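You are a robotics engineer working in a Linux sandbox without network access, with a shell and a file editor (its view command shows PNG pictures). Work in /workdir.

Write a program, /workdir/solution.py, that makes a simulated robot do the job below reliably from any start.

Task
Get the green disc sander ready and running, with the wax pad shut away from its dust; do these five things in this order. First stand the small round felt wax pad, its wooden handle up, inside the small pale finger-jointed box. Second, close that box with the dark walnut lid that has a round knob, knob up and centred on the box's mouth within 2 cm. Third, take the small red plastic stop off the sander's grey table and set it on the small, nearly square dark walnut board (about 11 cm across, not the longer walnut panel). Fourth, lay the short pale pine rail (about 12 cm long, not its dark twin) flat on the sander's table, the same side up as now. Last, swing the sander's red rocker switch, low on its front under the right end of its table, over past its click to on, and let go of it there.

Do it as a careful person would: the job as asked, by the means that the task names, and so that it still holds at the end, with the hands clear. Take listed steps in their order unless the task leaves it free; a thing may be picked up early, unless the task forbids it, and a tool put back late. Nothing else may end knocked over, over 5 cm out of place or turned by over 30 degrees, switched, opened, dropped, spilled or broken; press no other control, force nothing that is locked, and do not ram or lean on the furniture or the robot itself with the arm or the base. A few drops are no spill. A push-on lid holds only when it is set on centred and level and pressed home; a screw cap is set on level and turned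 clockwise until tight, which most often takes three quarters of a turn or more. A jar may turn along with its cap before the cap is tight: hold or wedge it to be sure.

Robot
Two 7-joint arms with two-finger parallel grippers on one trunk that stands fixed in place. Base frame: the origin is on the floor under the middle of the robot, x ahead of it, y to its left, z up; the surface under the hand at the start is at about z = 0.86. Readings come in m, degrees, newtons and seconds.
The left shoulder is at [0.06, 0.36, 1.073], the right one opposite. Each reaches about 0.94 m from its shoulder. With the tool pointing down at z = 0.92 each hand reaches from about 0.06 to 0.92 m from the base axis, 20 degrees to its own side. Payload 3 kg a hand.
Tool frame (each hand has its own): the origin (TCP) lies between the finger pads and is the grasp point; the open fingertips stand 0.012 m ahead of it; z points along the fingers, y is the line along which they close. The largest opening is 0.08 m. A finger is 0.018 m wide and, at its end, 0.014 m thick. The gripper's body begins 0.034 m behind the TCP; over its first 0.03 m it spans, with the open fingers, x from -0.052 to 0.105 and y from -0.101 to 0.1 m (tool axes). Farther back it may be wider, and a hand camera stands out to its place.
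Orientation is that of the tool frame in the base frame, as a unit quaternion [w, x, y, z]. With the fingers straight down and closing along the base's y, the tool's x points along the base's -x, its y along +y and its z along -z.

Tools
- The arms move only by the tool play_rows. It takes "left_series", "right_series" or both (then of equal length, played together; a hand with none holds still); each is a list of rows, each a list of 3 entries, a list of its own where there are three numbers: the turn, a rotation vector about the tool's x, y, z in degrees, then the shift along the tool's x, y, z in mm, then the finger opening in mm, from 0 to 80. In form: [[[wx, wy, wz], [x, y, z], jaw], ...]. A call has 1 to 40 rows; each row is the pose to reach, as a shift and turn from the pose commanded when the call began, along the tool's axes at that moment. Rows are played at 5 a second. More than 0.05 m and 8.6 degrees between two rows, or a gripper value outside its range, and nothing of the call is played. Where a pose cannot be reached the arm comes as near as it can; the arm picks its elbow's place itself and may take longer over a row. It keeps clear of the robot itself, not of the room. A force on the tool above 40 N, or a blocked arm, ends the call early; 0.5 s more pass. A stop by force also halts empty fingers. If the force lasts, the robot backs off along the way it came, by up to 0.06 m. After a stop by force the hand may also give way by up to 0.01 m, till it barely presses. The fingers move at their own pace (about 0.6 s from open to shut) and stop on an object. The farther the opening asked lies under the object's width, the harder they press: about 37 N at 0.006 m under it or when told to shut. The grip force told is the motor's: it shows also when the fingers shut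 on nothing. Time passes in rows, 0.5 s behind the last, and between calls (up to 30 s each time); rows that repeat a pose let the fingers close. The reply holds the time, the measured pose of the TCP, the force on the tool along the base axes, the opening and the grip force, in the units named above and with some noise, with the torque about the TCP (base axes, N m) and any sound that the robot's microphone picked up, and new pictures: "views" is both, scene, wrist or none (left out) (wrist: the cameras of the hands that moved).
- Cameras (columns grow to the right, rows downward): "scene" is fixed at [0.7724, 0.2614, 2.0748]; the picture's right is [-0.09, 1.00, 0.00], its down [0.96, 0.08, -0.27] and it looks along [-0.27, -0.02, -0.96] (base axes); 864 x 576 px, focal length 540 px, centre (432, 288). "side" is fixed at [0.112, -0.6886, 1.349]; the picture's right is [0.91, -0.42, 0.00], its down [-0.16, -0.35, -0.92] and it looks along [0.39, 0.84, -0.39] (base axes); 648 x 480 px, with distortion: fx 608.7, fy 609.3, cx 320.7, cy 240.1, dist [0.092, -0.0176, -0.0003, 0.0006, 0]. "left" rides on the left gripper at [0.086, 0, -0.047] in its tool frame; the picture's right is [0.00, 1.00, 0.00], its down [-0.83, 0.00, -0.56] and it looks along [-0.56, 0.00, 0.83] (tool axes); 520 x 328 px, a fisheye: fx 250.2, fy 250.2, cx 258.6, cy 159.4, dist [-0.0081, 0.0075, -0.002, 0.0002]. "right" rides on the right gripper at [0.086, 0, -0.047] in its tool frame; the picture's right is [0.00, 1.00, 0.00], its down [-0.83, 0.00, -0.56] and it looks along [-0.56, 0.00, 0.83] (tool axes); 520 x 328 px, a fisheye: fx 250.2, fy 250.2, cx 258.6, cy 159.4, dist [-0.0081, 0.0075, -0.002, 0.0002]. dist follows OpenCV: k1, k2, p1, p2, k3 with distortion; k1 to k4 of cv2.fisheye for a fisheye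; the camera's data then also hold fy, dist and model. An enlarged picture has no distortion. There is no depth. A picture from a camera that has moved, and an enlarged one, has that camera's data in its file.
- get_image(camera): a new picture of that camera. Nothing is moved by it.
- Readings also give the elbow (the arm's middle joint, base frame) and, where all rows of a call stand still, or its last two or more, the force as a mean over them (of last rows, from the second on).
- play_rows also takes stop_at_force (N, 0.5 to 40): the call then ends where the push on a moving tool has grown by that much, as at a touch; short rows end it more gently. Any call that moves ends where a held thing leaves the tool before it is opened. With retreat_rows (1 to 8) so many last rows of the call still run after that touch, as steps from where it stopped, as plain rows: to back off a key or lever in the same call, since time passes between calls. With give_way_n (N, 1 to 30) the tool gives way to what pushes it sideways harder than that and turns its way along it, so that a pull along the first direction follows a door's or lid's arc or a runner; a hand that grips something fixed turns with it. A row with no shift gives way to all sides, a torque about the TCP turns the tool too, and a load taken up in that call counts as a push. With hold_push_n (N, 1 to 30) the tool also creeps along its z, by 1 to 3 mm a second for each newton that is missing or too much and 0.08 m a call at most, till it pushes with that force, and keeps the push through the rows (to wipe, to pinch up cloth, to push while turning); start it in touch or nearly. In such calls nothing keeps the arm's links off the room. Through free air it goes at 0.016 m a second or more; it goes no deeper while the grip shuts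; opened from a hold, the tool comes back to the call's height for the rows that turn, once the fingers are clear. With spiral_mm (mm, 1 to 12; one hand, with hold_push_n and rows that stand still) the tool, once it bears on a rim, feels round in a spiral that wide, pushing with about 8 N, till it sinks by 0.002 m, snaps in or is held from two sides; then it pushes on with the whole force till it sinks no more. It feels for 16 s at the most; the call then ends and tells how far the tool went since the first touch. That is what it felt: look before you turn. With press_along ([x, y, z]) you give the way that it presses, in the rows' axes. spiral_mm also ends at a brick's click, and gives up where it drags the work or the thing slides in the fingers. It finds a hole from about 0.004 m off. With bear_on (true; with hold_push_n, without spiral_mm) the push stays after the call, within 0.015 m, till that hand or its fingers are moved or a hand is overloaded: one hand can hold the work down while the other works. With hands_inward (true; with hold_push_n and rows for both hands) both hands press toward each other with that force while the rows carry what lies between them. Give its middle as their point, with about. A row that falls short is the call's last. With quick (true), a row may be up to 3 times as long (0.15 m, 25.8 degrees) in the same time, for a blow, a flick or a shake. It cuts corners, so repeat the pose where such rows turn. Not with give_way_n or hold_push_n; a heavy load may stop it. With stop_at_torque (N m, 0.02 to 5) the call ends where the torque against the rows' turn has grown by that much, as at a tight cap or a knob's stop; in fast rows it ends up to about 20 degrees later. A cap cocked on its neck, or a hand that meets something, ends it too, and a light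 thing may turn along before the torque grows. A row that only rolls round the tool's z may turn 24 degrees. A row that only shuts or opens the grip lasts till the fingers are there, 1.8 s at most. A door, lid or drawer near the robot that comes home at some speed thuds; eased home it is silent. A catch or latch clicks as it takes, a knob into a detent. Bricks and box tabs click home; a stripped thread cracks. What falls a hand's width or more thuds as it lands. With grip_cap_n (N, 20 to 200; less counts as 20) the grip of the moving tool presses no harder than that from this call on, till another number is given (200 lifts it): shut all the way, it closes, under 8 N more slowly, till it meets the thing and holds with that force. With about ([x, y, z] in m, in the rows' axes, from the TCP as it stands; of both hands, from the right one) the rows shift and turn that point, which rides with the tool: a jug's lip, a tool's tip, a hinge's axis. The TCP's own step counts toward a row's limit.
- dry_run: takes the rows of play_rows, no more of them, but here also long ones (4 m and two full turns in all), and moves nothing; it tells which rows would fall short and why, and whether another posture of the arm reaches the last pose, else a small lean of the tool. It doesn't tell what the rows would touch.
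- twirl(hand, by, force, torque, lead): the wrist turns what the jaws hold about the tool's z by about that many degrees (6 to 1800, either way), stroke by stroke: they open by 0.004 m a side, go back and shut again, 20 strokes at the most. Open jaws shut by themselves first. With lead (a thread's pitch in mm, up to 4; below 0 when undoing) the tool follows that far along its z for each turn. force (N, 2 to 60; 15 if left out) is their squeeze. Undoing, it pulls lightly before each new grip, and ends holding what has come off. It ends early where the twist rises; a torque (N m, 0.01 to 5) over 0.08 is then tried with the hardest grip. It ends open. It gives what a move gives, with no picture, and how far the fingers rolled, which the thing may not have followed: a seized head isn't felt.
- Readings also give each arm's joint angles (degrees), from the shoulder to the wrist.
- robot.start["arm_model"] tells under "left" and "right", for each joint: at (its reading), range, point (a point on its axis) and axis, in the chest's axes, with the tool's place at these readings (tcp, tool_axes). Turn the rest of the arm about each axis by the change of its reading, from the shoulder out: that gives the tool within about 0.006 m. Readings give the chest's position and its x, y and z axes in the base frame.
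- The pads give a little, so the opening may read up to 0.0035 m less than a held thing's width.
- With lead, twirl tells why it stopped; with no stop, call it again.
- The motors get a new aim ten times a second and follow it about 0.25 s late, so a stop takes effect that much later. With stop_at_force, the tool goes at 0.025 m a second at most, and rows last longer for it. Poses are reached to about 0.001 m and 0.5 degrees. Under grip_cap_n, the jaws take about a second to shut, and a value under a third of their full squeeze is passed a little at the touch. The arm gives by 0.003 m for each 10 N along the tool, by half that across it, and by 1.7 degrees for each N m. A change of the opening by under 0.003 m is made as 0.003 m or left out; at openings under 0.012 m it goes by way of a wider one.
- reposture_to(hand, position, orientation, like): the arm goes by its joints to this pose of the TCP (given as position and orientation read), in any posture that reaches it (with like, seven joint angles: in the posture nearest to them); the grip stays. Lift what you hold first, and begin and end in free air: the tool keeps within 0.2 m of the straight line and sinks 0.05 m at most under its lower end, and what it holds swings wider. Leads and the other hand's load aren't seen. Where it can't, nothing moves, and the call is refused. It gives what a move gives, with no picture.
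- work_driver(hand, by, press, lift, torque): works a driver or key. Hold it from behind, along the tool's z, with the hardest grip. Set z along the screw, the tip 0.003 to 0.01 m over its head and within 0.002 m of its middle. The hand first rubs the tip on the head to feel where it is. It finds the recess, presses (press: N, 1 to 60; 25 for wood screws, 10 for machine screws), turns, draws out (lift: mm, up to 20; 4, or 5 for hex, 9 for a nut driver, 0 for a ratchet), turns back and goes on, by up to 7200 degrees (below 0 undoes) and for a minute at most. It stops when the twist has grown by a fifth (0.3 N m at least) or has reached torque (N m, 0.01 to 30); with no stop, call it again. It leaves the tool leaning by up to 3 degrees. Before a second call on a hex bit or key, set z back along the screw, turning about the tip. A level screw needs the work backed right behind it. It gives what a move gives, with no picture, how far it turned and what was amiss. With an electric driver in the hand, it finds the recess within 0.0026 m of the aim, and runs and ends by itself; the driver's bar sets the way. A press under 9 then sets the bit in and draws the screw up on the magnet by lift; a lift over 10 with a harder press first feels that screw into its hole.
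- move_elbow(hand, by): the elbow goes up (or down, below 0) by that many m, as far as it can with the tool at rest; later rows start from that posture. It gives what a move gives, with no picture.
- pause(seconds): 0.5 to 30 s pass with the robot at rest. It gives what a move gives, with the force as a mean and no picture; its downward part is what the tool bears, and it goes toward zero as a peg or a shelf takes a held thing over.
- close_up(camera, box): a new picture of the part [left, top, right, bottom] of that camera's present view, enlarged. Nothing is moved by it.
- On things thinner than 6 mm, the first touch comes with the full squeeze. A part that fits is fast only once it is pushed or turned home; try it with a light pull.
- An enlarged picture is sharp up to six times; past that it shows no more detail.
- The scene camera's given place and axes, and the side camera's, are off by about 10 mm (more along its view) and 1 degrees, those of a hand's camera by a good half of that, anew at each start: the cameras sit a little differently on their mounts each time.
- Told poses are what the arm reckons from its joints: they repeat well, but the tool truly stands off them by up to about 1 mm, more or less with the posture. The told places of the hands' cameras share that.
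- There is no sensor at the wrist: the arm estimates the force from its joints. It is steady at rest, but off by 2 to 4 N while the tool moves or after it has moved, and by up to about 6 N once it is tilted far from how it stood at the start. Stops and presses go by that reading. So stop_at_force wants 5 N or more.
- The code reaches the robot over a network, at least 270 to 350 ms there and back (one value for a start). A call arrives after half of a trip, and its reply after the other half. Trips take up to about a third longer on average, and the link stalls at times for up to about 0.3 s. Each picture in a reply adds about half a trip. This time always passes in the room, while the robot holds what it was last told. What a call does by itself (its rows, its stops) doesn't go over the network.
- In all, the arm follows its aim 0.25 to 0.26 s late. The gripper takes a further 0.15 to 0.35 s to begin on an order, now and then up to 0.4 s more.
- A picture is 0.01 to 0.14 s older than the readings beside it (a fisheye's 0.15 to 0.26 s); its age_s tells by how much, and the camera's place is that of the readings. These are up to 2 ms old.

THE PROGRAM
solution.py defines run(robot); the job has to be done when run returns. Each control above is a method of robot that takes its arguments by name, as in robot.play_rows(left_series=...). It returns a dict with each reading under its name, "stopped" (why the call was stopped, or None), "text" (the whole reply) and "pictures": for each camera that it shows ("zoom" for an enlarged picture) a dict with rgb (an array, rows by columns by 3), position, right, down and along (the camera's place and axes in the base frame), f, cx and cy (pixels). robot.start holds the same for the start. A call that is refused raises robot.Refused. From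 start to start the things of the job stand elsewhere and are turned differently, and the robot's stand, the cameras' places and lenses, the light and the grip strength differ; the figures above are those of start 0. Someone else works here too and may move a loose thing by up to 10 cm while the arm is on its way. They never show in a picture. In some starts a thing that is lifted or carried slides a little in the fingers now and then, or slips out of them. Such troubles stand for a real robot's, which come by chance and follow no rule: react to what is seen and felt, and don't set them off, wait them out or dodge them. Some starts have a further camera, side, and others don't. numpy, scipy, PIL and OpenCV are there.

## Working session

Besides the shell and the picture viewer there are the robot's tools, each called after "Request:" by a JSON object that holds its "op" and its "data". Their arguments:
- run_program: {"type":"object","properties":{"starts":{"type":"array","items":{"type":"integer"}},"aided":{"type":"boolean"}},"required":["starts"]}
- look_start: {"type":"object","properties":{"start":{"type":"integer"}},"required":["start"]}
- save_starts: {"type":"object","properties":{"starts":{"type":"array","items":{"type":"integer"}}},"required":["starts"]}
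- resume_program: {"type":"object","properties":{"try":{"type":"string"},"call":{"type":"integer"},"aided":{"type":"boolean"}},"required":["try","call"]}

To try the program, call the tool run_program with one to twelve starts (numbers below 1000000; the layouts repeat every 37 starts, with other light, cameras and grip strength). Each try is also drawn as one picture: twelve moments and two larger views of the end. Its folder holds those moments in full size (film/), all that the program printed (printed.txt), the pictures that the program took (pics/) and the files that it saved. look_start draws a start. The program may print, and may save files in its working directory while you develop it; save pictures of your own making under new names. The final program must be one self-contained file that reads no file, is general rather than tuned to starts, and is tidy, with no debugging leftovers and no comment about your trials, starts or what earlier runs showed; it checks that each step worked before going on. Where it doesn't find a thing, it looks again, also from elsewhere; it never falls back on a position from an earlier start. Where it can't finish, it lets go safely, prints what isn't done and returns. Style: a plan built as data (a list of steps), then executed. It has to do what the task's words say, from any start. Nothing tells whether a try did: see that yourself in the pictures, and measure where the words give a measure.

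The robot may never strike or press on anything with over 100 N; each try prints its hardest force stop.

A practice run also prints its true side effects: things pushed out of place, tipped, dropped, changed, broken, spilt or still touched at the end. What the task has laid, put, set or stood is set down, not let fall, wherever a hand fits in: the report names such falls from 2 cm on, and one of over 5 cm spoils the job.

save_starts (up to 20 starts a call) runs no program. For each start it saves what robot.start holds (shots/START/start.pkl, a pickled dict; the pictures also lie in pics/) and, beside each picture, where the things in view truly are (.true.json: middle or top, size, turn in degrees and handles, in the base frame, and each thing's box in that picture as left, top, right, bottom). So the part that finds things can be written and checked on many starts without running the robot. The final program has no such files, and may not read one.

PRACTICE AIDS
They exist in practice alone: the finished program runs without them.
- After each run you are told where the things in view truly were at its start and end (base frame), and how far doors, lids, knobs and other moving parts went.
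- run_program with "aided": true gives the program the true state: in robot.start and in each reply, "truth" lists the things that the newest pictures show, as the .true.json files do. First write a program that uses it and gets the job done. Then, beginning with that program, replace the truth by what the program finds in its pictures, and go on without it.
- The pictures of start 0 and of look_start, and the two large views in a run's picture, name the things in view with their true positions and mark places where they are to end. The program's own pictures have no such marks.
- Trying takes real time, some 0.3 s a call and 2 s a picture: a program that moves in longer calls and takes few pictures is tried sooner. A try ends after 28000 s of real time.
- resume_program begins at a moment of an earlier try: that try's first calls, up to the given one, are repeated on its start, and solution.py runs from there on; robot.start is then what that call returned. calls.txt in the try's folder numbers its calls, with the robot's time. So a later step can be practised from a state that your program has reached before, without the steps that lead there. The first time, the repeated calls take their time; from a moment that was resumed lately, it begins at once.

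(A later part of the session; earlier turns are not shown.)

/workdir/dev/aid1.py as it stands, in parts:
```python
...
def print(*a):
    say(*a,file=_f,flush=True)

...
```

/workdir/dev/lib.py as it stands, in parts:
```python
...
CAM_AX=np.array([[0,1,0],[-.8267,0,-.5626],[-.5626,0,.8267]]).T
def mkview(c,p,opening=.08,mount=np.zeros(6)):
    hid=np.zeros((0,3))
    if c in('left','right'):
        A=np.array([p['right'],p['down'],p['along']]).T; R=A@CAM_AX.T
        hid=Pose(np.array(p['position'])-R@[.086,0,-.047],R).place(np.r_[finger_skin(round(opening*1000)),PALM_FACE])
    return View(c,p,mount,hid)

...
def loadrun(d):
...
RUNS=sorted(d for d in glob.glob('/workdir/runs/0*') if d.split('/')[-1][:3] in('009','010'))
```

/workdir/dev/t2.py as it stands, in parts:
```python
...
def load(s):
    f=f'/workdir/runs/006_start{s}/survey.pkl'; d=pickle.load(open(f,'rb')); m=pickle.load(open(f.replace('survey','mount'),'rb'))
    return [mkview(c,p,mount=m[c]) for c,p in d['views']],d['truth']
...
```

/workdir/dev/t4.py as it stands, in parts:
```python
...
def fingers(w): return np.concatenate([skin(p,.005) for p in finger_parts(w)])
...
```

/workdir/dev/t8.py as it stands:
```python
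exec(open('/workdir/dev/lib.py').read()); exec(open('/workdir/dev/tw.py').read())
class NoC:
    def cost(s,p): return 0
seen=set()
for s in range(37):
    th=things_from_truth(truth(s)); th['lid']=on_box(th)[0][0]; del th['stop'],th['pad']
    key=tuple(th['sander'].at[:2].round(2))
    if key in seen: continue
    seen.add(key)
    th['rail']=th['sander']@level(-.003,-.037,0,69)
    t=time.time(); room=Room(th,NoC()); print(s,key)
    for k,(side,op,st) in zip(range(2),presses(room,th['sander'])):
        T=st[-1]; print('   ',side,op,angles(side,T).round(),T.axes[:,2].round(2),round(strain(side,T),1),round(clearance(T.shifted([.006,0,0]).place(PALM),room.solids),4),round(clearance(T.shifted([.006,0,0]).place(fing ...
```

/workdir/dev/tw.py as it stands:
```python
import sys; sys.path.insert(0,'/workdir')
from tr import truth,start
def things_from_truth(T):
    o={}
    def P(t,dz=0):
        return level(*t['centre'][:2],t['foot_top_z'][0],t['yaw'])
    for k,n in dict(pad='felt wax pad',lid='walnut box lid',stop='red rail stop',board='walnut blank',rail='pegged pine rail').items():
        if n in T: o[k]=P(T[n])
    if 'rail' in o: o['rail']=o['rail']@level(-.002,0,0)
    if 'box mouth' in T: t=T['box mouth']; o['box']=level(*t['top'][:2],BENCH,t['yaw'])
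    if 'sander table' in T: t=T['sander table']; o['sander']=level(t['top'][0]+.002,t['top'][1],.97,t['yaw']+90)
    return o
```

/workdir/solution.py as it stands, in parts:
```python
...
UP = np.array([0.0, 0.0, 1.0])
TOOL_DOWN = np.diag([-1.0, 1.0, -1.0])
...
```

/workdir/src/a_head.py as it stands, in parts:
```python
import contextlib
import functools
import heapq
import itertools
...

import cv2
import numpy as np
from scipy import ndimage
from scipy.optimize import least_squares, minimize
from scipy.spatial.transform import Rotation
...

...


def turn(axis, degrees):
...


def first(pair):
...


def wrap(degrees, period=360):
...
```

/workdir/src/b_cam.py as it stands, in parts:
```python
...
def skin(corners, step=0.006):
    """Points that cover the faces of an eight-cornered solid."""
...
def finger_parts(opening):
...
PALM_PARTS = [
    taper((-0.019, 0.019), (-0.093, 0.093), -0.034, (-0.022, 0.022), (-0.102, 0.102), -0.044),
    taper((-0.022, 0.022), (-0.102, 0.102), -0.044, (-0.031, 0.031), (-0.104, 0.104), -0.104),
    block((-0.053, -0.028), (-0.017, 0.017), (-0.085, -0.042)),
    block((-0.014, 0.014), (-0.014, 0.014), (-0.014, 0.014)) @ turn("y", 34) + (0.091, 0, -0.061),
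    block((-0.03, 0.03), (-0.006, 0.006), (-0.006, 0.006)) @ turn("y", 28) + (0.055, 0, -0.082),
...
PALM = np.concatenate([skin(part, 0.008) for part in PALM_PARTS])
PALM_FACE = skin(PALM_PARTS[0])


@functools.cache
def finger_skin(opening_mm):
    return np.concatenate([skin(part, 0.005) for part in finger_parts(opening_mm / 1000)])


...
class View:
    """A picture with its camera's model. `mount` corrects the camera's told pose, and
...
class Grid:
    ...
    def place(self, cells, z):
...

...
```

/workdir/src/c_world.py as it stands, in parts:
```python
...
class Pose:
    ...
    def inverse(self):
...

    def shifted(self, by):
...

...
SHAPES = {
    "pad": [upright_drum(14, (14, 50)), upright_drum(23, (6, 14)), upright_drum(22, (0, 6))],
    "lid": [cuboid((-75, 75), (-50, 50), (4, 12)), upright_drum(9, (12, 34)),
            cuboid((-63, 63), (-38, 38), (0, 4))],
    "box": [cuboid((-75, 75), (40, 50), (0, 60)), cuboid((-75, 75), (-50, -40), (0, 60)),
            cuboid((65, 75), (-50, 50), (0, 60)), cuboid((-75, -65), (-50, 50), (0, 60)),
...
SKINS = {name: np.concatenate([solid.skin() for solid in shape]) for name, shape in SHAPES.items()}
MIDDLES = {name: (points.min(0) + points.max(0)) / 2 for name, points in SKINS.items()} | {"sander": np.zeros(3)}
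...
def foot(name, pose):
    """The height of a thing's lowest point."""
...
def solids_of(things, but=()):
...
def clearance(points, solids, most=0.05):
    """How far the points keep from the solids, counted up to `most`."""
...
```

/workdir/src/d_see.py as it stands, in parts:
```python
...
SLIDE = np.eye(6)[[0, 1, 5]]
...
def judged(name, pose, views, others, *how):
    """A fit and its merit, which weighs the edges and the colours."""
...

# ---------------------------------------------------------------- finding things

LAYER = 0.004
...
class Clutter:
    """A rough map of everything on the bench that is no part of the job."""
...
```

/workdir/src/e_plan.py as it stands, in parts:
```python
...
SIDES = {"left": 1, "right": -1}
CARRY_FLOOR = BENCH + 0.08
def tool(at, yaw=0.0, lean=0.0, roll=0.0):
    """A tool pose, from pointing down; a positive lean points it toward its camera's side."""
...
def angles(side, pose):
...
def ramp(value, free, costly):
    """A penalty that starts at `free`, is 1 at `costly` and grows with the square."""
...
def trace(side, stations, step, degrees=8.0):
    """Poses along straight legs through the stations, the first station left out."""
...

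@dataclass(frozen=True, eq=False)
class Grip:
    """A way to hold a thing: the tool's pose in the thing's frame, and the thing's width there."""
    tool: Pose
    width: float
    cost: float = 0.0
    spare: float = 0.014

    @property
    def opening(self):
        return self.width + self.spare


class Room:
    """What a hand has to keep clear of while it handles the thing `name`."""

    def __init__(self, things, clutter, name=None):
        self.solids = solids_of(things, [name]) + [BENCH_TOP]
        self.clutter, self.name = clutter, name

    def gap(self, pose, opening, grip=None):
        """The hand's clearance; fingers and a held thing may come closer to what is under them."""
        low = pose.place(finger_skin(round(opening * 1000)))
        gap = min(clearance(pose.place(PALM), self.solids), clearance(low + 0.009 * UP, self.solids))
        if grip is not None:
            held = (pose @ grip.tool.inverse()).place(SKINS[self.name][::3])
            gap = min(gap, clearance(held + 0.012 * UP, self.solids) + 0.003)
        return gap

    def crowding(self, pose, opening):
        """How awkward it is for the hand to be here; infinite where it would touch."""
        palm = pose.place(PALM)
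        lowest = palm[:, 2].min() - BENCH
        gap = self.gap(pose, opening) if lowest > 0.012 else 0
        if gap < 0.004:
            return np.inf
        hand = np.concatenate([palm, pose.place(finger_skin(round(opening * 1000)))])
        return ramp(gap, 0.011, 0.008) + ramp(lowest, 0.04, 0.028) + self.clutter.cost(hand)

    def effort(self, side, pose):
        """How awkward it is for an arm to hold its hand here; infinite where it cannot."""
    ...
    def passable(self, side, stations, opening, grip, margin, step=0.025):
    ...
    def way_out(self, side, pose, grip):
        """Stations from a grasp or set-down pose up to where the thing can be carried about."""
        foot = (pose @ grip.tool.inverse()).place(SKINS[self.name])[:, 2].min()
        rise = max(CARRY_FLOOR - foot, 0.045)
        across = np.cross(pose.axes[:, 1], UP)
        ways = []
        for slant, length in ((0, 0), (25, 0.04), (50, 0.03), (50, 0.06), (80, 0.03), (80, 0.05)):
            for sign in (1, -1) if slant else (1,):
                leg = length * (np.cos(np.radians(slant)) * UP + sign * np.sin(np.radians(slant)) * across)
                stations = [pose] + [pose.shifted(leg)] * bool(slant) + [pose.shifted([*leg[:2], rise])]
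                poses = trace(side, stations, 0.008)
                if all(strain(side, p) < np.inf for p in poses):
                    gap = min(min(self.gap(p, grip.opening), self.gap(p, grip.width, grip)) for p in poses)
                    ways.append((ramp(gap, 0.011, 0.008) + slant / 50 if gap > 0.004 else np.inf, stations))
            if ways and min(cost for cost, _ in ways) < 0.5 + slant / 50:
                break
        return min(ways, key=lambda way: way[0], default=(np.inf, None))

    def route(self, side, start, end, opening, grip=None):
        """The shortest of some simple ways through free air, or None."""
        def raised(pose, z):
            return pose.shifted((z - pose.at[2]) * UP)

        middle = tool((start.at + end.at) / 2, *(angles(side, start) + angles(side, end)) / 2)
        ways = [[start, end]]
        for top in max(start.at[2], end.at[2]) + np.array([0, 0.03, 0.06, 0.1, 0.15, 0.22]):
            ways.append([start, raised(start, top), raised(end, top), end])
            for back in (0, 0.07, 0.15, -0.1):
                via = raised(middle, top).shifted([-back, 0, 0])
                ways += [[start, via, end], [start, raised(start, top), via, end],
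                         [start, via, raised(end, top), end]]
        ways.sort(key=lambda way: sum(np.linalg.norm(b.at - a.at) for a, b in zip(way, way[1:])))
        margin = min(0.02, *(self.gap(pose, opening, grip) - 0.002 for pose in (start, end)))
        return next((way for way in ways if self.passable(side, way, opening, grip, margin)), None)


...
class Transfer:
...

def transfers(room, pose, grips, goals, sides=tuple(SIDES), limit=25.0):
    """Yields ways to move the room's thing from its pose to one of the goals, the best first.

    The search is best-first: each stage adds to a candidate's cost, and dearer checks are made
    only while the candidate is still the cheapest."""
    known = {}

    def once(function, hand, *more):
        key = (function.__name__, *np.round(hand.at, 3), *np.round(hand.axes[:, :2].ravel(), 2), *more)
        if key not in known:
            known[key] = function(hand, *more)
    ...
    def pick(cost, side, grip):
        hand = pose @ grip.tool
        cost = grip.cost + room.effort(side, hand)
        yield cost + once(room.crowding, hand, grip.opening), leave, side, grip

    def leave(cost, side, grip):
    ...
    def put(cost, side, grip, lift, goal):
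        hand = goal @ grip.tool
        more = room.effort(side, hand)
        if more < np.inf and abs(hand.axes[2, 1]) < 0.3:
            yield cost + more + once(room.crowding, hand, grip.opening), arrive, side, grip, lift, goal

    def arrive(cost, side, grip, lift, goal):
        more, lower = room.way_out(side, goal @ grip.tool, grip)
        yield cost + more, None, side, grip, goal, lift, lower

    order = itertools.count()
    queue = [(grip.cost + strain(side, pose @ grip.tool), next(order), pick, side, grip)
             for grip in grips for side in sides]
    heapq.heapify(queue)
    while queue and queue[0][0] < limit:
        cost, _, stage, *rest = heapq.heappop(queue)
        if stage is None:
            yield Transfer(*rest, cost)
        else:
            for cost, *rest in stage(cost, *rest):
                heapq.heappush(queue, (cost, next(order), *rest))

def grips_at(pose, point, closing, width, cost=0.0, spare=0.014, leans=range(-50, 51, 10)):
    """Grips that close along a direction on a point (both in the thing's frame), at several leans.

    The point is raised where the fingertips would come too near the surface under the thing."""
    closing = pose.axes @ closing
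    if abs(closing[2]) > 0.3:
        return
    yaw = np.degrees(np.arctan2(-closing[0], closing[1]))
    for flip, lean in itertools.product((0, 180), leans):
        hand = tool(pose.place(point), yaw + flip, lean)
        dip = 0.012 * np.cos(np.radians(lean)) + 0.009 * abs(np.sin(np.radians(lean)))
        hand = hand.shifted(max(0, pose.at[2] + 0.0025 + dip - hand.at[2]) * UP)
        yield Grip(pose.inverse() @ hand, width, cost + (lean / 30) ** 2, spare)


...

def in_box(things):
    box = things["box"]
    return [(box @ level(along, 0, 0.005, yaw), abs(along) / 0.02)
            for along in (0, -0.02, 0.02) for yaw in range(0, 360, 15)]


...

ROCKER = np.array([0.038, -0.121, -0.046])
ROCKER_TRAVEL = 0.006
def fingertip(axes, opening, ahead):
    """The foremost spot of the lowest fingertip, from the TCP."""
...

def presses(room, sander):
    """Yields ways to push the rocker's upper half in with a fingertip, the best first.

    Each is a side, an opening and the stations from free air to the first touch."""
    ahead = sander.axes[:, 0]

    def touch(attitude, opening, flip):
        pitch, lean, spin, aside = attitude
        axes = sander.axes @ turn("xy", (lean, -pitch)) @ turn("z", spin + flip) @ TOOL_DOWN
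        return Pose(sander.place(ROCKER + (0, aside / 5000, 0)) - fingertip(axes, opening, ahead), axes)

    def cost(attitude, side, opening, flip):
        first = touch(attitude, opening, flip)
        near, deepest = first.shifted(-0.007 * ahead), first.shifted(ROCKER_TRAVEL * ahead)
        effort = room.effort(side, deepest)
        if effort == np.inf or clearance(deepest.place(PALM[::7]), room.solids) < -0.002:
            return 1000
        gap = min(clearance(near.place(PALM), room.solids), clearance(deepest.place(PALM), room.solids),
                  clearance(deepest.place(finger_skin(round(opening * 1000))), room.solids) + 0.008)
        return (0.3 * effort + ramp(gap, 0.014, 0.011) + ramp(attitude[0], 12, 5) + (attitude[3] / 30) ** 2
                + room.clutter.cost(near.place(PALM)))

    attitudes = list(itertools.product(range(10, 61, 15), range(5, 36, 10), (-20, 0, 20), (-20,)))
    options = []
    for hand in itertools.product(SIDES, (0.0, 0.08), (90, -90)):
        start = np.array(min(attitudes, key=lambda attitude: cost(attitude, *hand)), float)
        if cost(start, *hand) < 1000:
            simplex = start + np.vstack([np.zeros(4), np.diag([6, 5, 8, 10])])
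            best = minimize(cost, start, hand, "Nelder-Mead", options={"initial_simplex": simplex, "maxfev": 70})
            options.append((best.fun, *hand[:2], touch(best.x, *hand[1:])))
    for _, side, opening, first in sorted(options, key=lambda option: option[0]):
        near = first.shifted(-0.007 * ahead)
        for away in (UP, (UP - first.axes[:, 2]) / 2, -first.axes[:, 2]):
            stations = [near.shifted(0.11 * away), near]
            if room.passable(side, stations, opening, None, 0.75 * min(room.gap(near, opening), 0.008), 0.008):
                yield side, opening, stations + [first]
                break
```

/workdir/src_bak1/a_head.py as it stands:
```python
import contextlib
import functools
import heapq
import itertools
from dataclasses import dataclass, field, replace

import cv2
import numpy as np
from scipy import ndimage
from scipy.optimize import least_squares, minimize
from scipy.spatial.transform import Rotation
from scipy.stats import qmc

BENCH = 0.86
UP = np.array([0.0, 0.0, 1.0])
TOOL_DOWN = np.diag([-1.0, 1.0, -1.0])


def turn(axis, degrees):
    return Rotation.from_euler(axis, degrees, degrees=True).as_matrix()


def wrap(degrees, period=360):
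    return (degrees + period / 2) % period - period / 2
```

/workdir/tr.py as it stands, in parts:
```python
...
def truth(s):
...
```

View /workdir/pics/a.png

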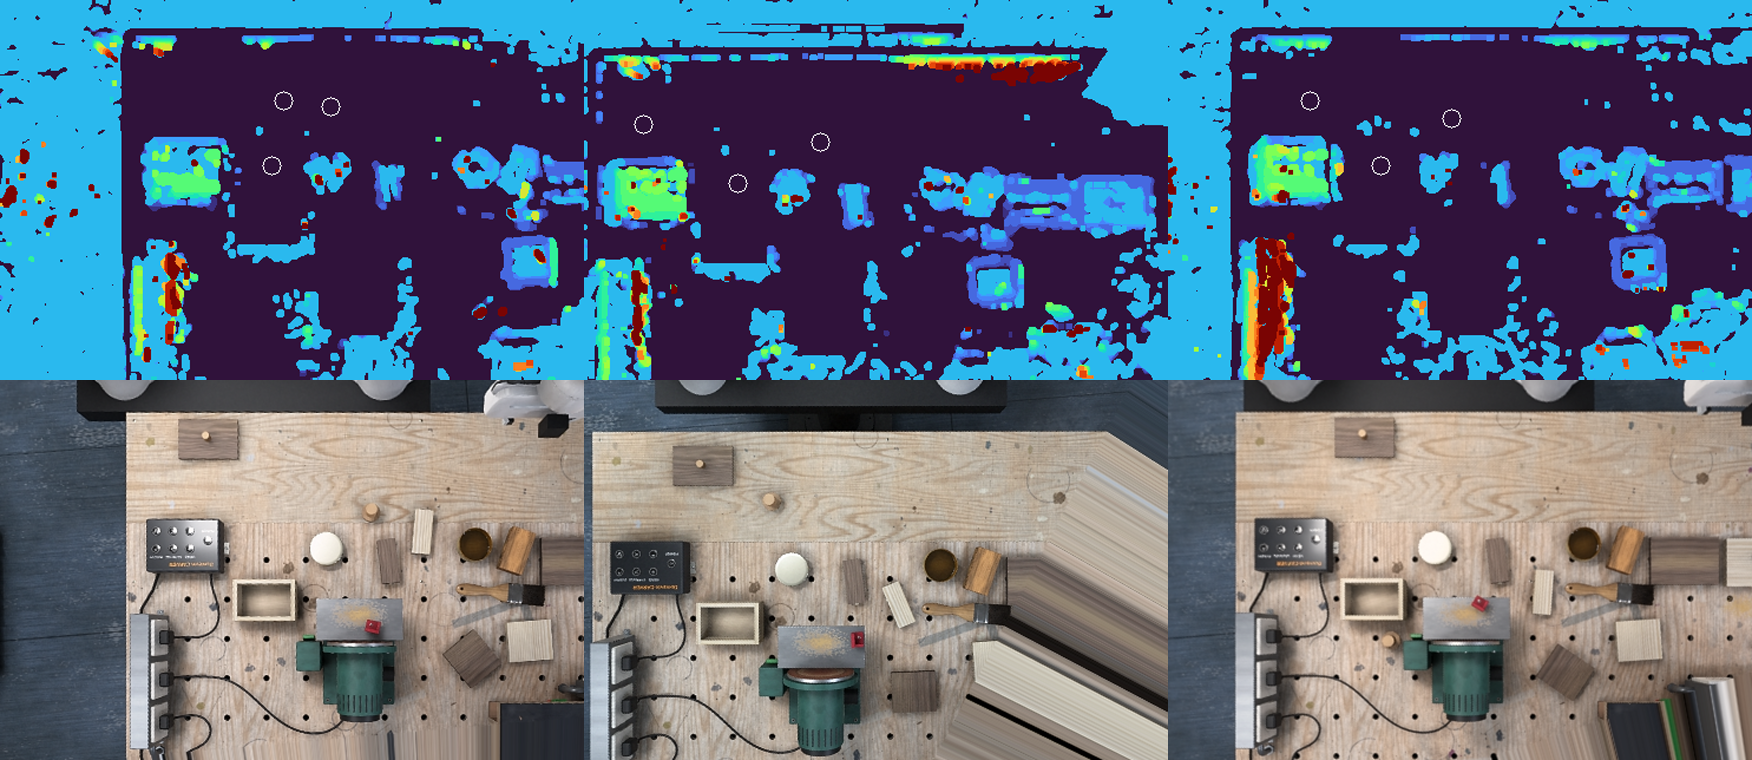

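```bash
cd /workdir && python3 - <<'E'
s=open('src/e_plan.py').read()
def sub(a,b):
    global s
    assert s.count(a)==1,a; s=s.replace(a,b)
sub('''        foot = (pose @ grip.tool.inverse()).place(SKINS[self.name])[:, 2].min()
        rise = max(CARRY_FLOOR - foot, 0.045)
''','''        rise = max(CARRY_FLOOR - foot(self.name, pose @ grip.tool.inverse()), 0.045)
''')
sub("min(ways, key=lambda way: way[0], default=(np.inf, None))","min(ways, key=first, default=(np.inf, None))")
sub('''def transfers(room, pose, grips, goals, sides=tuple(SIDES), limit=25.0):
    """Yields ways to move the room's thing from its pose to one of the goals, the best first.
''','''def transfers(room, pose, grips, goals, limit=30.0):
    """Yields ways to move the room's thing from its pose to one of the goals, the best first.
''')
sub("for grip in grips for side in sides]","for grip in grips for side in SIDES]")
sub('''        hand = pose @ grip.tool
        cost = grip.cost + room.effort(side, hand)
        yield cost + once(room.crowding, hand, grip.opening), leave, side, grip
''','''        hand = pose @ grip.tool
        if clearance(grip.tool.place(hand_skin(grip.opening)), SHAPES[room.name]) > 0.001:
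            yield grip.cost + room.effort(side, hand) + once(room.crowding, hand, grip.opening), leave, side, grip
''')
sub('''        hand = np.concatenate([palm, pose.place(finger_skin(round(opening * 1000)))])
        return ramp(gap, 0.011, 0.008) + ramp(lowest, 0.04, 0.028) + self.clutter.cost(hand)
''','''        return (ramp(gap, 0.011, 0.008) + ramp(lowest, 0.04, 0.028)
                + self.clutter.cost(pose.place(hand_skin(opening))))
''')
s=s.replace("finger_skin(round(opening * 1000))","finger_skin(opening)")
a=s.index('def grips_at('); b=s.index('def in_box(')
s=s[:a]+'''@dataclass(frozen=True, eq=False)
class Hold:
    """A point of a thing to close on, the direction to close along and the thing's width there."""
    point: tuple
    closing: np.ndarray
    width: float
    cost: float = 0.0
    spare: float = 0.014
    most_lean: int = 50


def grips(name, pose, holds):
    """Grips on the holds at several leans, raised where the fingertips would meet the surface."""
    floor = foot(name, pose)
    for hold, flip in itertools.product(holds, (1, -1)):
        x, y, z = flip * pose.axes @ hold.closing
        for lean in range(-hold.most_lean, hold.most_lean + 1, 10) if abs(z) < 0.3 else ():
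            axes = turn("ZXY", (*np.degrees([np.arctan2(-x, y), np.arcsin(z)]), lean)) @ TOOL_DOWN
            hand = Pose(pose.place(hold.point), axes)
            lowest = hand.place(finger_skin(hold.width + hold.spare))[:, 2].min()
            hand = hand.shifted(max(0, floor + 0.0025 - lowest) * UP)
            yield Grip(pose.inverse() @ hand, hold.width, hold.cost + (lean / 30) ** 2, hold.spare)


def heading(degrees):
    return turn("z", degrees)[:, 0]


def pad_holds(pose):
    if pose.tilt < 45:
        return [Hold((0, 0, z), heading(yaw - pose.yaw), 0.028, cost)
                for yaw in range(0, 180, 15) for z, cost in ((0.039, 0), (0.045, 1.5))]
    across = np.cross(UP, pose.axes[2])
    across /= np.linalg.norm(across)
    upward = np.cross(across, UP)
    return [*(Hold(z * UP + high * upward, across, 0.028, high / 0.003, spare=0.01)
              for z in (0.032, 0.04) for high in (0, 0.005, 0.009)),
            *(Hold(0.025 * UP + high * upward, UP, 0.05, 3, spare=0.01, most_lean=20) for high in (0.006, 0.012)),
            Hold(0.007 * UP + 0.027 * upward, UP, 0.014, 4, spare=0.01, most_lean=20)]


def lid_holds(pose):
    """Closing along the lid's length leaves the camera a view of the box beside the lid."""
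    return [Hold((0, 0, 0.027), heading(yaw), 0.018, abs(yaw) / 60, spare=0.02, most_lean=30)
            for yaw in range(-90, 90, 15)]


def stop_holds(pose):
    """Across the stop's sides, as low as may be. Gripped askew, it turns square to the fingers."""
    sizes, up = np.ptp(SKINS["stop"], axis=0), pose.axes[2]
    middles = np.array([(0, 0.004, 0.011), (-0.005, 0, 0.011), (0, 0.006, 0.015)])
    holds = []
    for axis, middle in zip(np.eye(3), middles):
        for askew in range(-40, 41, 10) if abs(axis @ up) < 0.3 else ():
            closing = Rotation.from_rotvec(np.radians(askew) * up).apply(axis)
            holds.append(Hold((MIDDLES["stop"] if askew else middle) - 0.015 * up, closing,
                              sizes @ np.abs(closing), abs(askew) / 4, spare=0.011))
    return holds


def rail_holds(pose):
    return [Hold(MIDDLES["rail"] + (along, 0, 0) + 0.005 * pose.axes[2], closing, width, (along / 0.03) ** 2)
            for along in np.arange(-0.04, 0.041, 0.01) for closing, width in ((heading(90), 0.045), (UP, 0.022))]


'''+s[b:]
sub('''ROCKER = np''','''def pad_in_box(things):
    pad = things["box"].inverse() @ things["pad"]
    return pad.tilt < 10 and all(np.abs(pad.at - (0, 0, 0.005)) < (0.05, 0.025, 0.007))


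def lid_on_box(things):
    lid = things["box"].inverse() @ things["lid"]
    return lid.tilt < 6 and abs(wrap(lid.yaw, 180)) < 8 and np.linalg.norm(lid.at - (0, 0, 0.056)) < 0.01


def stop_on_board(things):
    stop = things["board"].inverse() @ things["stop"]
    x, y, _ = stop.place(MIDDLES["stop"])
    return abs(x) < 0.036 and abs(y) < 0.041 and abs(foot("stop", stop) - 0.016) < 0.006


def rail_on_table(things):
    rail = things["sander"].inverse() @ things["rail"]
    return rail.tilt < 6 and all(np.abs(rail.at) < (0.03, 0.06, 0.006))


ROCKER = np''')
a=s.index('def presses(')
s=s[:a]+'''def presses(room, sander):
    """Yields ways to push the rocker's upper half in with a fingertip, the best first.

    Each is a side, an opening and the stations from free air to the first touch."""
    ahead = sander.axes[:, 0]

    def touch(attitude, opening, flip):
        pitch, lean, spin, aside = attitude
        axes = sander.axes @ turn("xy", (lean, -pitch)) @ turn("z", spin + flip) @ TOOL_DOWN
        return Pose(sander.place(ROCKER + (0, aside / 5000, 0)) - fingertip(axes, opening, ahead), axes)

    def cost(attitude, side, opening, flip):
        touching = touch(attitude, opening, flip)
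        near, deepest = touching.shifted(-0.007 * ahead), touching.shifted(ROCKER_TRAVEL * ahead)
        effort = room.effort(side, deepest)
        if effort == np.inf or clearance(deepest.place(PALM[::7]), room.solids) < -0.002:
            return 1000
        hand = deepest.place(hand_skin(opening))
        tip = np.linalg.norm(hand - sander.place(ROCKER), axis=1) < 0.04
        gap = min(clearance(near.place(PALM), room.solids), clearance(hand[~tip], room.solids),
                  clearance(hand[tip], room.solids) + 0.008)
        return (0.3 * effort + ramp(gap, 0.014, 0.011) + ramp(attitude[0], 12, 5) + (attitude[3] / 30) ** 2
                + room.clutter.cost(near.place(PALM)) + 2 * (opening > 0))

    attitudes = list(itertools.product(range(10, 61, 15), range(5, 36, 10), (-20, 0, 20), (-20,)))
    options = []
    for hand in itertools.product(SIDES, (SHUT, OPEN), (90, -90)):
        start = np.array(min(attitudes, key=lambda attitude: cost(attitude, *hand)), float)
        if cost(start, *hand) < 1000:
            simplex = start + np.vstack([np.zeros(4), np.diag([6, 5, 8, 10])])
            best = minimize(cost, start, hand, "Nelder-Mead", options={"initial_simplex": simplex, "maxfev": 70})
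            options.append((best.fun, *hand[:2], touch(best.x, *hand[1:])))
    for _, side, opening, touching in sorted(options, key=first):
        near = touching.shifted(-0.007 * ahead)
        for away in (UP, (UP - touching.axes[:, 2]) / 2, -touching.axes[:, 2]):
            stations = [near.shifted(0.11 * away), near]
            if room.passable(side, stations, opening, None, 0.75 * min(room.gap(near, opening), 0.008), 0.008):
                yield side, opening, stations + [touching]
                break


def sighting(eye, yaw, lean):
    """The tool pose that puts the hand's camera at this point."""
    hand = tool((0, 0, 0), yaw, lean)
    return hand.shifted(eye - hand.place(CAMERA))


def viewpoints(room, side, target):
    """Tool poses from which the hand's camera sees a place from several sides."""
    poses = []
    for x, y, z in ((-0.18, 0, 0.22), (-0.1, -0.13, 0.27), (0.02, -0.08, 0.27), (-0.04, 0, 0.3),
                    (0.02, 0.08, 0.27), (-0.1, 0.13, 0.27)):
        eye, options = target + (x, y, z), []
        for yaw, lean in itertools.product(range(-150, 151, 30), (-15, 0, 15, 30)):
            hand = sighting(eye, yaw, lean)
            aside = np.degrees(np.arccos(hand.axes @ CAMERA_AXIS @ (target - eye) / np.linalg.norm((x, y, z))))
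            if aside < 30 and room.gap(hand, OPEN) > 0.03:
                options.append((room.effort(side, hand) + (aside / 15) ** 2 + (yaw / 90) ** 2, hand))
        cost, hand = min(options, key=first, default=(np.inf, None))
        if cost < 8:
            poses.append(hand)
    return poses
'''
open('src/e_plan.py','w').write(s)

s=open('src/b_cam.py').read()
sub('''@functools.cache
def finger_skin(opening_mm):
    return np.concatenate([skin(part, 0.005) for part in finger_parts(opening_mm / 1000)])
''','''CAMERA, CAMERA_AXIS = np.array([0.086, 0, -0.047]), np.array([-0.56, 0, 0.828])
OPEN, SHUT = 0.08, 0.0


@functools.cache
def finger_skin(opening):
    return np.concatenate([skin(part, 0.005) for part in finger_parts(opening)])


def hand_skin(opening):
    return np.concatenate([PALM, finger_skin(opening)])
''')
s=s.replace('''PALM_FACE = skin(PALM_PARTS[0])


CAMERA''','''PALM_FACE = skin(PALM_PARTS[0])
CAMERA''')
open('src/b_cam.py','w').write(s)
E
sed -i 's/finger_skin(round(opening\*1000))/finger_skin(round(opening,3))/' dev/lib.py
cat > src/f_arm.py <<'E'

# ---------------------------------------------------------------- the arms

class Setback(Exception):
    """Something didn't go as planned; the step may be tried again."""


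EASY_POSTURE = {"left": [-3, -25, -21, 112, -9, 92, -23], "right": [-6, -25, -19, 112, -8, 92, -24]}


class Arm:
    """One arm of the robot. Both arms share the dict of the latest readings."""

    def __init__(self, robot, readings, side):
        self.robot, self.readings, self.side = robot, readings, side
        self.rest = tool((0.42, 0.58 * SIDES[side], 1.28))
        self.jaw = OPEN

    def call(self, control, **arguments):
        reply = getattr(self.robot, control)(**arguments)
        self.readings.update(reply)
        return reply

    @property
    def pose(self):
        w, x, y, z = self.readings[f"{self.side}_orientation"]
        return Pose(np.array(self.readings[f"{self.side}_position"], float),
                    Rotation.from_quat([x, y, z, w]).as_matrix())

    @property
    def width(self):
        return self.readings[f"{self.side}_width"]

    def play(self, poses, **options):
        """Plays one row for each pose; returns why the arm stopped early, or None."""
        back = self.pose.inverse()
        rows = [[Rotation.from_matrix(step.axes).as_rotvec(degrees=True).tolist(), (1000 * step.at).tolist(),
                 float(1000 * min(self.jaw, OPEN))] for step in (back @ pose for pose in poses)]
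        return self.call("play_rows", **{f"{self.side}_series": rows}, **options)["stopped"]

    def follow(self, stations, step=0.03, force=None):
        """Moves through the stations; returns why the arm stopped early, or None."""
        poses = []
        for leg in zip([self.pose, *stations], stations):
            poses += trace(self.side, leg, step, 7) + [leg[1]]
        guard = {} if force is None else {"stop_at_force": force}
        for begin in range(0, len(poses), 22):
            if stopped := self.play(poses[begin:begin + 22], **guard):
                return stopped
        return None

    def go(self, stations, step=0.03, force=None):
        """Moves through the stations, and insists on arriving."""
        if stopped := self.follow(stations, step, force):
            raise Setback(f"the {self.side} arm {stopped.split(';')[0]}")
        miss = stations[-1].inverse() @ self.pose
        if np.linalg.norm(miss.at) > 0.006 or Rotation.from_matrix(miss.axes).magnitude() > 0.06:
            raise Setback(f"the {self.side} arm fell short")

    def set_jaw(self, opening):
        self.jaw = opening
        self.play([self.pose] * 3)

    def feel_for_seat(self):
        """Presses down gently and spirals, so that a plug on a rim drops into its hole."""
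        self.play([self.pose] * 3, hold_push_n=8, spiral_mm=4, press_along=(-UP @ self.pose.axes).tolist())

    def ease_posture(self):
        """At the rest pose, undoes whatever drift the elbow has gathered."""
        posture = EASY_POSTURE[self.side]
        if np.abs(np.subtract(self.readings[f"{self.side}_joint angles"], posture)).max() > 30:
            with contextlib.suppress(self.robot.Refused):
                self.call("reposture_to", hand=self.side, position=self.rest.at.tolist(),
                          orientation=[0, 0, 1, 0], like=posture)
E
cat > dev/t5.py <<'E'
exec(open('/workdir/dev/lib.py').read()); exec(open('/workdir/dev/tw.py').read())
for s in map(int,sys.argv[1:]):
    th=things_from_truth(truth(s)); o=f'{s:2d}'
    for name,gr,goal in (('pad',pad_holds,in_box),('lid',lid_holds,on_box),('stop',stop_holds,on_board),('rail',rail_holds,on_table)):
        t=time.time(); room=Room(th,Clutter(),name); G=goal(th)
        p=next(transfers(room,th[name],list(grips(name,th[name],gr(th[name]))),G),None)
        if p is None: o+=f' | {name} NONE {time.time()-t:.1f}s'; th[name]=G[0][0]; continue
        a=angles(p.side,p.lift[0]);b=angles(p.side,p.lower[0])
        r=room.route(p.side,p.lift[-1],p.lower[-1],p.grip.width,p.grip)
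        if name=='stop' or r is None or p.cost>4: o+=f' | {name} {p.side[0]} c{p.cost:.1f} y{a[0]:.0f}>{b[0]:.0f} l{a[1]:.0f} w{len(p.lift)}{len(p.lower)} r{r and len(r)} {time.time()-t:.1f}s'
        if name=='stop': q=th['sander'].inverse()@th['stop']; o+=f' at{np.round(q.at[:2]*1000)} {q.yaw:.0f} w{p.grip.width*1000:.0f}'
        th[name]=p.goal
    print(o,flush=True)
E
(python3 dev/t5.py $(seq 0 18) > /tmp/a.txt & python3 dev/t5.py $(seq 19 36) > /tmp/b.txt; wait; cat /tmp/a.txt /tmp/b.txt)
```

```text
 0 | stop l c6.0 y-3>5 l-30 w22 r3 0.6s at[17. 30.] -103 w36
 1 | stop l c0.2 y-11>17 l-10 w22 r2 0.2s at[-31.  66.] 79 w32
 2 | stop l c3.7 y47>-25 l-30 w22 r3 0.4s at[  5. -41.] -133 w28
 3 | stop l c0.5 y-31>-4 l-20 w22 r3 0.2s at[-33.  31.] -121 w32
 4 | stop l c3.5 y-177>-193 l30 w22 r3 0.8s at[-19.  83.] -177 w28
 5 | lid NONE 1.2s | stop l c3.2 y-186>-172 l40 w22 r3 0.4s at[16.  7.] -6 w28
 6 | stop l c0.3 y20>8 l-10 w22 r3 0.2s at[-23.  23.] 20 w28
 7 | stop l c4.9 y-164>124 l40 w22 rNone 1.2s at[24. 58.] 16 w28
 8 | stop l c0.2 y22>12 l-10 w22 r3 0.2s at[-29.  40.] -158 w28
 9 | lid NONE 1.2s | stop l c0.5 y29>2 l-20 w22 r3 0.4s at[-31. -73.] -151 w28
10 | stop l c8.8 y-184>120 l40 w22 rNone 1.6s at[ 22. -15.] -114 w40
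11 | stop l c8.4 y-180>96 l40 w22 rNone 1.0s at[27.  1.] 110 w40
12 | stop l c2.1 y-21>3 l-20 w22 r3 0.3s at[20. 72.] 69 w32
13 | stop l c8.9 y-47>-5 l-30 w32 r2 1.2s at[32. 82.] 123 w33
14 | pad r c5.3 y180>156 l20 w32 r4 2.8s | stop l c7.6 y-155>-175 l40 w32 r3 0.7s at[12. 30.] -145 w33
15 | stop l c6.9 y-164>106 l30 w22 rNone 1.2s at[16. 36.] 126 w40
16 | stop l c0.5 y9>3 l-20 w22 r3 0.2s at[-21.  53.] -171 w28
17 | stop l c0.1 y-60>27 l0 w22 r4 0.2s at[-8. 80.] -150 w32
18 | stop l c3.7 y-29>-3 l-20 w22 r3 0.4s at[ 6. 64.] -29 w28
19 | stop l c3.3 y-20>-4 l-30 w22 r3 0.3s at[17. 10.] -20 w28
20 | lid NONE 1.3s | stop l c7.5 y31>-8 l-30 w32 r3 1.2s at[ 13. -35.] -49 w36
21 | stop l c15.6 y-180>-177 l40 w32 r3 0.7s at[ 30. -35.] -60 w42
22 | stop l c0.1 y-40>-5 l-10 w22 r2 0.1s at[-1. 55.] 50 w32
23 | stop l c3.9 y-50>2 l-20 w22 r2 0.2s at[22. 83.] -150 w36
24 | stop l c0.6 y-29>-12 l-20 w22 r4 0.3s at[-25.   8.] -29 w28
25 | stop l c3.4 y-15>-3 l-30 w22 r3 0.3s at[21. 72.] -15 w28
26 | stop l c0.5 y-0>1 l-20 w22 r3 0.2s at[-25. -13.] -180 w28
27 | pad l c4.9 y-150>-24 l20 w22 r2 2.0s | stop l c0.5 y-47>2 l-20 w22 r2 0.2s at[-23.  68.] 43 w32
28 | stop l c0.5 y27>3 l-20 w22 r3 0.2s at[ -3. -53.] -63 w32
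29 | pad l c5.2 y-180>8 l20 w32 r4 2.3s | stop l c0.0 y5>17 l0 w22 r3 0.1s at[-1. 87.] 5 w28
30 | stop l c10.8 y20>-10 l-30 w22 r3 1.2s at[ 18. -55.] -130 w40 | rail l c4.9 y-153>-104 l30 w32 r3 0.7s
31 | stop l c0.1 y28>28 l0 w22 r4 0.3s at[-20. -39.] 118 w32
32 | stop l c0.0 y-35>-1 l0 w22 r2 0.1s at[-26.  78.] -35 w28
33 | stop l c0.4 y11>-9 l-10 w22 r3 0.2s at[  2. -57.] 11 w28
34 | stop l c0.1 y-25>12 l-10 w22 r3 0.2s at[-26. -46.] -25 w28
35 | stop l c0.6 y15>-19 l-20 w22 r4 0.2s at[ 7. 26.] 105 w32
36 | stop l c7.4 y-180>-141 l40 w32 r3 0.7s at[27. -1.] 180 w28
```

```bash
cd /workdir && python3 - <<'E'
s=open('src/e_plan.py').read()
def sub(a,b):
    global s
    assert s.count(a)==1,a; s=s.replace(a,b)
sub("Hold((0, 0, 0.027), heading(yaw)","Hold((0, 0, 0.029), heading(yaw)")
sub('''        if more < np.inf and abs(hand.axes[2, 1]) < 0.3:
''','''        if more < np.inf and abs(hand.axes[2, 1]) < 0.3:
            more += ((angles(side, hand)[0] - angles(side, lift[0])[0]) / 180) ** 2
''')
sub('''        middle = tool((start.at + end.at) / 2, *(angles(side, start) + angles(side, end)) / 2)
''','''        halfway = (angles(side, start) + angles(side, end)) / 2
''')
sub('''            for back in (0, 0.07, 0.15, -0.1):
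                via = raised(middle, top).shifted([-back, 0, 0])
''','''            for back, tilted in ((0, 1), (0.07, 1), (0.15, 0), (0.25, 0), (-0.1, 0)):
                via = tool((start.at + end.at) / 2 - (back, 0, 0), halfway[0], *tilted * halfway[1:])
                via = raised(via, top)
''')
open('src/e_plan.py','w').write(s)
E
(python3 dev/t5.py 5 9 20 7 10 > /tmp/a.txt & python3 dev/t5.py 11 15 21 30 > /tmp/b.txt; wait; cat /tmp/a.txt /tmp/b.txt)
sed -i 's/NoC()/Clutter()/; s/finger_skin(round(op\*1000))/finger_skin(op)/' dev/t8.py; python3 dev/t8.py
```

```text
 5 | stop l c3.2 y-186>-172 l40 w22 r3 0.4s at[16.  7.] -6 w28
 9 | stop l c0.5 y29>17 l-20 w22 r3 0.4s at[-31. -73.] -151 w28
20 | stop l c7.5 y31>22 l-30 w32 r3 1.2s at[ 13. -35.] -49 w36
 7 | stop l c5.7 y16>-26 l-30 w32 r3 0.7s at[24. 58.] 16 w28
10 | stop l c11.5 y-184>105 l40 w22 r3 1.4s at[ 22. -15.] -114 w40
11 | stop l c10.7 y-180>96 l40 w22 r3 1.1s at[27.  1.] 110 w40
15 | stop l c9.1 y-164>106 l30 w22 r3 1.0s at[16. 36.] 126 w40
21 | stop l c15.6 y-180>-177 l40 w32 r3 0.7s at[ 30. -35.] -60 w42
30 | stop l c10.8 y20>-10 l-30 w22 r3 1.2s at[ 18. -55.] -130 w40 | rail l c5.0 y-153>-104 l30 w32 r3 0.6s
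0 (np.float64(0.75), np.float64(0.29))
    left 0.0 [-92.  25.  10.] [ 0.18  0.41 -0.89] 0.1 0.0137 0.0076 [0.   0.   0.11] -0.1221 2.4
    left 0.08 [-66.  17.  24.] [ 0.27  0.41 -0.87] 0.0 0.0102 0.0075 [0.   0.   0.11] -0.1245 2.5
1 (np.float64(0.75), np.float64(0.34))
    left 0.0 [-92.  25.  10.] [ 0.18  0.41 -0.89] 0.1 0.0137 0.0076 [0.   0.   0.11] -0.1221 1.5
    left 0.08 [ 87. -22. -25.] [ 0.44  0.32 -0.84] 1.5 0.0101 0.0071 [0.   0.   0.11] -0.1239 1.6
3 (np.float64(0.75), np.float64(0.14))
    left 0.0 [-93.  26.  12.] [ 0.23  0.41 -0.88] 1.4 0.0127 0.0075 [0.   0.   0.11] -0.1223 2.6
    right 0.0 [-82.  24.   9.] [ 0.11  0.41 -0.9 ] 1.8 0.0134 0.0065 [-0.01 -0.05  0.1 ] -0.1208 2.6
4 (np.float64(0.8), np.float64(-0.01))
    right 0.0 [-91.  25.   9.] [ 0.17  0.41 -0.9 ] 1.4 0.0136 0.0073 [0.   0.   0.11] -0.121 1.5
    right 0.0 [102. -31.  -8.] [ 0.04  0.53 -0.85] 0.1 0.0117 0.0039 [0.   0.   0.11] -0.1247 1.5
5 (np.float64(0.75), np.float64(0.04))
    right 0.0 [-90.  25.   9.] [ 0.16  0.41 -0.9 ] 1.9 0.0137 0.0069 [-0.02 -0.05  0.1 ] -0.1207 2.1
    right 0.0 [104. -30.  -9.] [ 0.03  0.52 -0.85] 0.1 0.0118 0.0043 [0.   0.   0.11] -0.126 2.1
6 (np.float64(0.8), np.float64(0.29))
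    left 0.0 [-93.  25.  10.] [ 0.19  0.41 -0.89] 0.1 0.0136 0.0076 [0.   0.   0.11] -0.1232 1.3
    left 0.08 [-104.   31.   -0.] [ 0.12  0.5  -0.86] 0.1 0.0109 0.0067 [0.   0.   0.11] -0.1229 1.3
8 (np.float64(0.8), np.float64(0.34))
    left 0.0 [-92.  24.   8.] [ 0.15  0.4  -0.9 ] 0.1 0.0132 0.0071 [0.   0.   0.11] -0.1212 1.4
    left 0.08 [-104.   31.   -0.] [ 0.12  0.5  -0.86] 0.1 0.0109 0.0067 [0.   0.   0.11] -0.1229 1.4
11 (np.float64(0.8), np.float64(0.09))
    right 0.0 [-88.  24.   9.] [ 0.13  0.41 -0.9 ] 1.9 0.0137 0.0065 [-0.01 -0.04  0.1 ] -0.122 2.1
    right 0.0 [101. -31.  -8.] [ 0.04  0.53 -0.85] 0.5 0.0119 0.004 [0.   0.   0.11] -0.1252 2.2
12 (np.float64(0.75), np.float64(0.24))
    left 0.0 [-92.  25.  10.] [ 0.18  0.41 -0.89] 0.1 0.0137 0.0076 [0.   0.   0.11] -0.1221 2.5
    left 0.08 [-104.   31.   -0.] [ 0.12  0.5  -0.86] 0.1 0.0109 0.0067 [0.   0.   0.11] -0.1229 2.6
21 (np.float64(0.85), np.float64(0.14))
    right 0.08 [ 85. -22. -47.] [ 0.75  0.19 -0.63] 1.5 0.0057 0.0065 [-0.04 -0.01  0.09] -0.1257 0.8
    left 0.08 [-94.  16.  56.] [ 0.84  0.09 -0.54] 1.6 0.0035 0.0063 [-0.05 -0.01  0.08] -0.1263 0.8
25 (np.float64(0.75), np.float64(0.39))
    left 0.0 [-92.  25.  10.] [ 0.18  0.41 -0.89] 0.1 0.0137 0.0076 [0.   0.   0.11] -0.1221 1.6
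    left 0.08 [ 87. -22. -25.] [ 0.44  0.32 -0.84] 1.1 0.0101 0.0071 [0.   0.   0.11] -0.1239 1.6
```

```bash
cd /workdir && python3 - <<'E'
s=open('src/e_plan.py').read()
def sub(a,b):
    global s
    assert s.count(a)==1,a; s=s.replace(a,b)
sub('''    """Across the stop's sides, as low as may be. Gripped askew, it turns square to the fingers."""
''','''    """Across the stop's sides, as low as may be; askew too, but rather not on its one low corner."""
''')
sub('''            holds.append(Hold((MIDDLES["stop"] if askew else middle) - 0.015 * up, closing,
                              sizes @ np.abs(closing), abs(askew) / 4, spare=0.011))
''','''            holds.append(Hold((MIDDLES["stop"] if askew else middle) - 0.015 * up, closing, sizes @ np.abs(closing),
                              abs(askew) / 4 + 3 * (closing[0] * closing[1] < -0.2), spare=0.011))
''')
open('src/e_plan.py','w').write(s)
s=open('src/d_see.py').read()
sub('''# ---------------------------------------------------------------- finding things
''','''def shows(view, name, pose, others):
    """The merit of a thing's match at about this pose in one view, and how far off the pose it is."""
    across = null_space((pose.place(MIDDLES[name]) - view.at)[None]).T
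    freedom = np.vstack([np.pad(across, ((0, 0), (0, 3))), SLIDE[2]])
    merit, seen = judged(name, pose, [view], others, freedom, (0.004, 0.0015, 0.001))
    return merit, np.linalg.norm(seen.at - pose.at)


# ---------------------------------------------------------------- finding things
''')
open('src/d_see.py','w').write(s)
s=open('src/a_head.py').read()
sub('from scipy.optimize','from scipy.linalg import null_space\nfrom scipy.optimize')
open('src/a_head.py','w').write(s)
E
cat > dev/p7.py <<'E'
exec(open('/workdir/dev/lib.py').read())
rng=np.random.default_rng(0); S={}
for d in RUNS[int(sys.argv[1])::2]:
    L=loadrun(d); s=int(d.split('start')[1]); th=things_from_truth(truth(s)); m=pickle.load(open(d+'/mount.pkl','rb'))
    for l in L:
        th.update(l['things']); tag,_,n=l['tag'].partition('_')
        if tag not in('hover','over','after') or n=='switch' or n not in l['things']: continue
        v=l['view']; tgt=[n]; but=[]
        if tag=='over':
            if n=='rail': continue
            A=v.told_axes@CAM_AX.T; hand=Pose(v.told_at-A@CAMERA,A)
            v=View(l['cam'],l['pic'],m[l['cam']],np.r_[hand.place(np.r_[finger_skin(round(l['jaw'],3)),PALM_FACE]),th[n].place(SKINS[n])]); tgt=['board' if n=='stop' else 'box']; but=[n]
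        if tag=='after' and n in('pad','stop'): tgt.append('board' if n=='stop' else 'box')
        for k in tgt:
            ot=solids_of(th,[k,*but]); r=S.setdefault((l['tag'],k),([],[]))
            r[0].append(shows(v,k,th[k].shifted([*rng.normal(0,.0012,2),0]),ot))
            for j in range(12):
                a=rng.uniform(0,6.3); dd=rng.uniform(.012,.1); p=Pose(th[k].at+[dd*np.cos(a),dd*np.sin(a),0],th[k].axes@turn('z',rng.normal(0,5)))
                q,o=shows(v,k,p,ot)
                if o<.005: r[1].append((round(q,2),round(dd*1000)))
for k,(a,b) in S.items():
    a=np.array(a); print(k,np.sort(a[:,0]).round(2).tolist(),'off',round(a[:,1].max()*1000,1),'| false',[(float(x),y) for x,y in sorted(b)[::-1][:4]])
E
(python3 dev/p7.py 0 > /tmp/a.txt 2>&1 & python3 dev/p7.py 1 > /tmp/b.txt 2>&1; wait; cat /tmp/a.txt /tmp/b.txt | sort | sed 's/0\./\./g')
```

```text
('after_lid', 'lid') [.46, .55, .56, .66, .72, .72, .76] off 3.5 | false [(.19, 49), (.17, 77), (.16, 60), (.16, 48)]
('after_lid', 'lid') [.51, .58, .66, .69, .75] off 2.7 | false [(.16, 16), (.14, 70), (.14, 24), (.14, 19)]
('after_pad', 'box') [.4, .53, .53, .54, .55, .56, .62] off 4.9 | false [(.36, 13), (.35, 22), (.23, 73), (.22, 94)]
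('after_pad', 'box') [.55, .55, .56, .58, .61] off 4.0 | false [(.26, 46), (.26, 22), (.21, 83), (.2, 90)]
('after_pad', 'pad') [.52, .63, .65, .67, .7] off 3.0 | false [(.14, 19), (.13, 30), (.11, 42), (.1, 26)]
('after_pad', 'pad') [.6, .64, .64, .68, .73, .73, .77] off 4.8 | false [(.27, 17), (.18, 24), (.17, 22), (.14, 51)]
('after_rail', 'rail') [.51, .63, .64, .65, .66, .79] off 2.9 | false [(.34, 12), (.31, 18), (.3, 16), (.24, 14)]
('after_rail', 'rail') [.59, .74, .75, .76] off 2.8 | false [(.33, 18), (.31, 22), (.31, 16), (.31, 12)]
('after_stop', 'board') [.48, .5, .53, .55, .63, .64] off 4.0 | false [(.27, 86), (.22, 70), (.19, 95), (.19, 86)]
('after_stop', 'board') [.55, .58, .59, .68] off 3.7 | false [(.36, 93), (.25, 13), (.23, 64), (.2, 90)]
('after_stop', 'stop') [.31, .54, .68, .73, .76, .82] off 6.9 | false [(.29, 16), (.19, 25), (.17, 14), (.15, 20)]
('after_stop', 'stop') [.56, .59, .63, .72] off 3.5 | false [(.31, 15), (.31, 12), (.19, 20), (.06, 74)]
('hover_lid', 'lid') [.52, .58, .62, .62, .69, .69, .7] off 2.6 | false [(.15, 95), (.1, 90), (.09, 62), (.08, 90)]
('hover_lid', 'lid') [.59, .61, .61, .68, .71, .72] off 4.1 | false [(.17, 25), (.11, 46), (.08, 42), (.07, 56)]
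('hover_pad', 'pad') [.38, .39, .48, .49, .53, .63] off 4.1 | false [(.19, 25), (.12, 12), (.08, 71), (.08, 35)]
('hover_pad', 'pad') [.47, .48, .5, .52, .52, .57, .57, .6] off 5.3 | false [(.28, 25), (.21, 18), (.19, 47), (.16, 22)]
('hover_rail', 'rail') [.5, .51, .59, .64, .7, .74] off 5.8 | false [(.39, 21), (.31, 35), (.31, 12), (.27, 63)]
('hover_rail', 'rail') [.58, .6, .66, .68] off 4.0 | false [(.28, 27), (.27, 29), (.26, 21), (.24, 35)]
('hover_stop', 'stop') [.43, .48, .52, .8] off 3.8 | false [(.49, 13), (.45, 12), (.27, 24), (.25, 26)]
('hover_stop', 'stop') [.5, .57, .57, .58, .62, .67, .72] off 4.9 | false [(.48, 15), (.41, 12), (.28, 46), (.27, 13)]
('over_lid', 'box') [.0, .0, .0, .41, .56, .56, .61] off 2.9 | false [(.4, 18), (.37, 16), (.31, 20), (.3, 44)]
('over_lid', 'box') [.0, .0, .45, .5, .54] off 3.8 | false [(.33, 89), (.21, 98), (.2, 36), (.19, 84)]
('over_pad', 'box') [.46, .48, .5, .52, .55, .58, .62] off 2.8 | false [(.36, 95), (.28, 17), (.25, 89), (.21, 90)]
('over_pad', 'box') [.49, .52, .54, .58, .6] off 4.4 | false [(.36, 12), (.31, 17), (.19, 82), (.18, 40)]
('over_stop', 'board') [.34, .4, .42, .58, .6, .63] off 4.3 | false [(.31, 23), (.3, 42), (.28, 16), (.18, 41)]
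('over_stop', 'board') [.48, .53, .55, .65] off 4.0 | false [(.3, 38), (.18, 86), (.18, 55), (.18, 16)]
```

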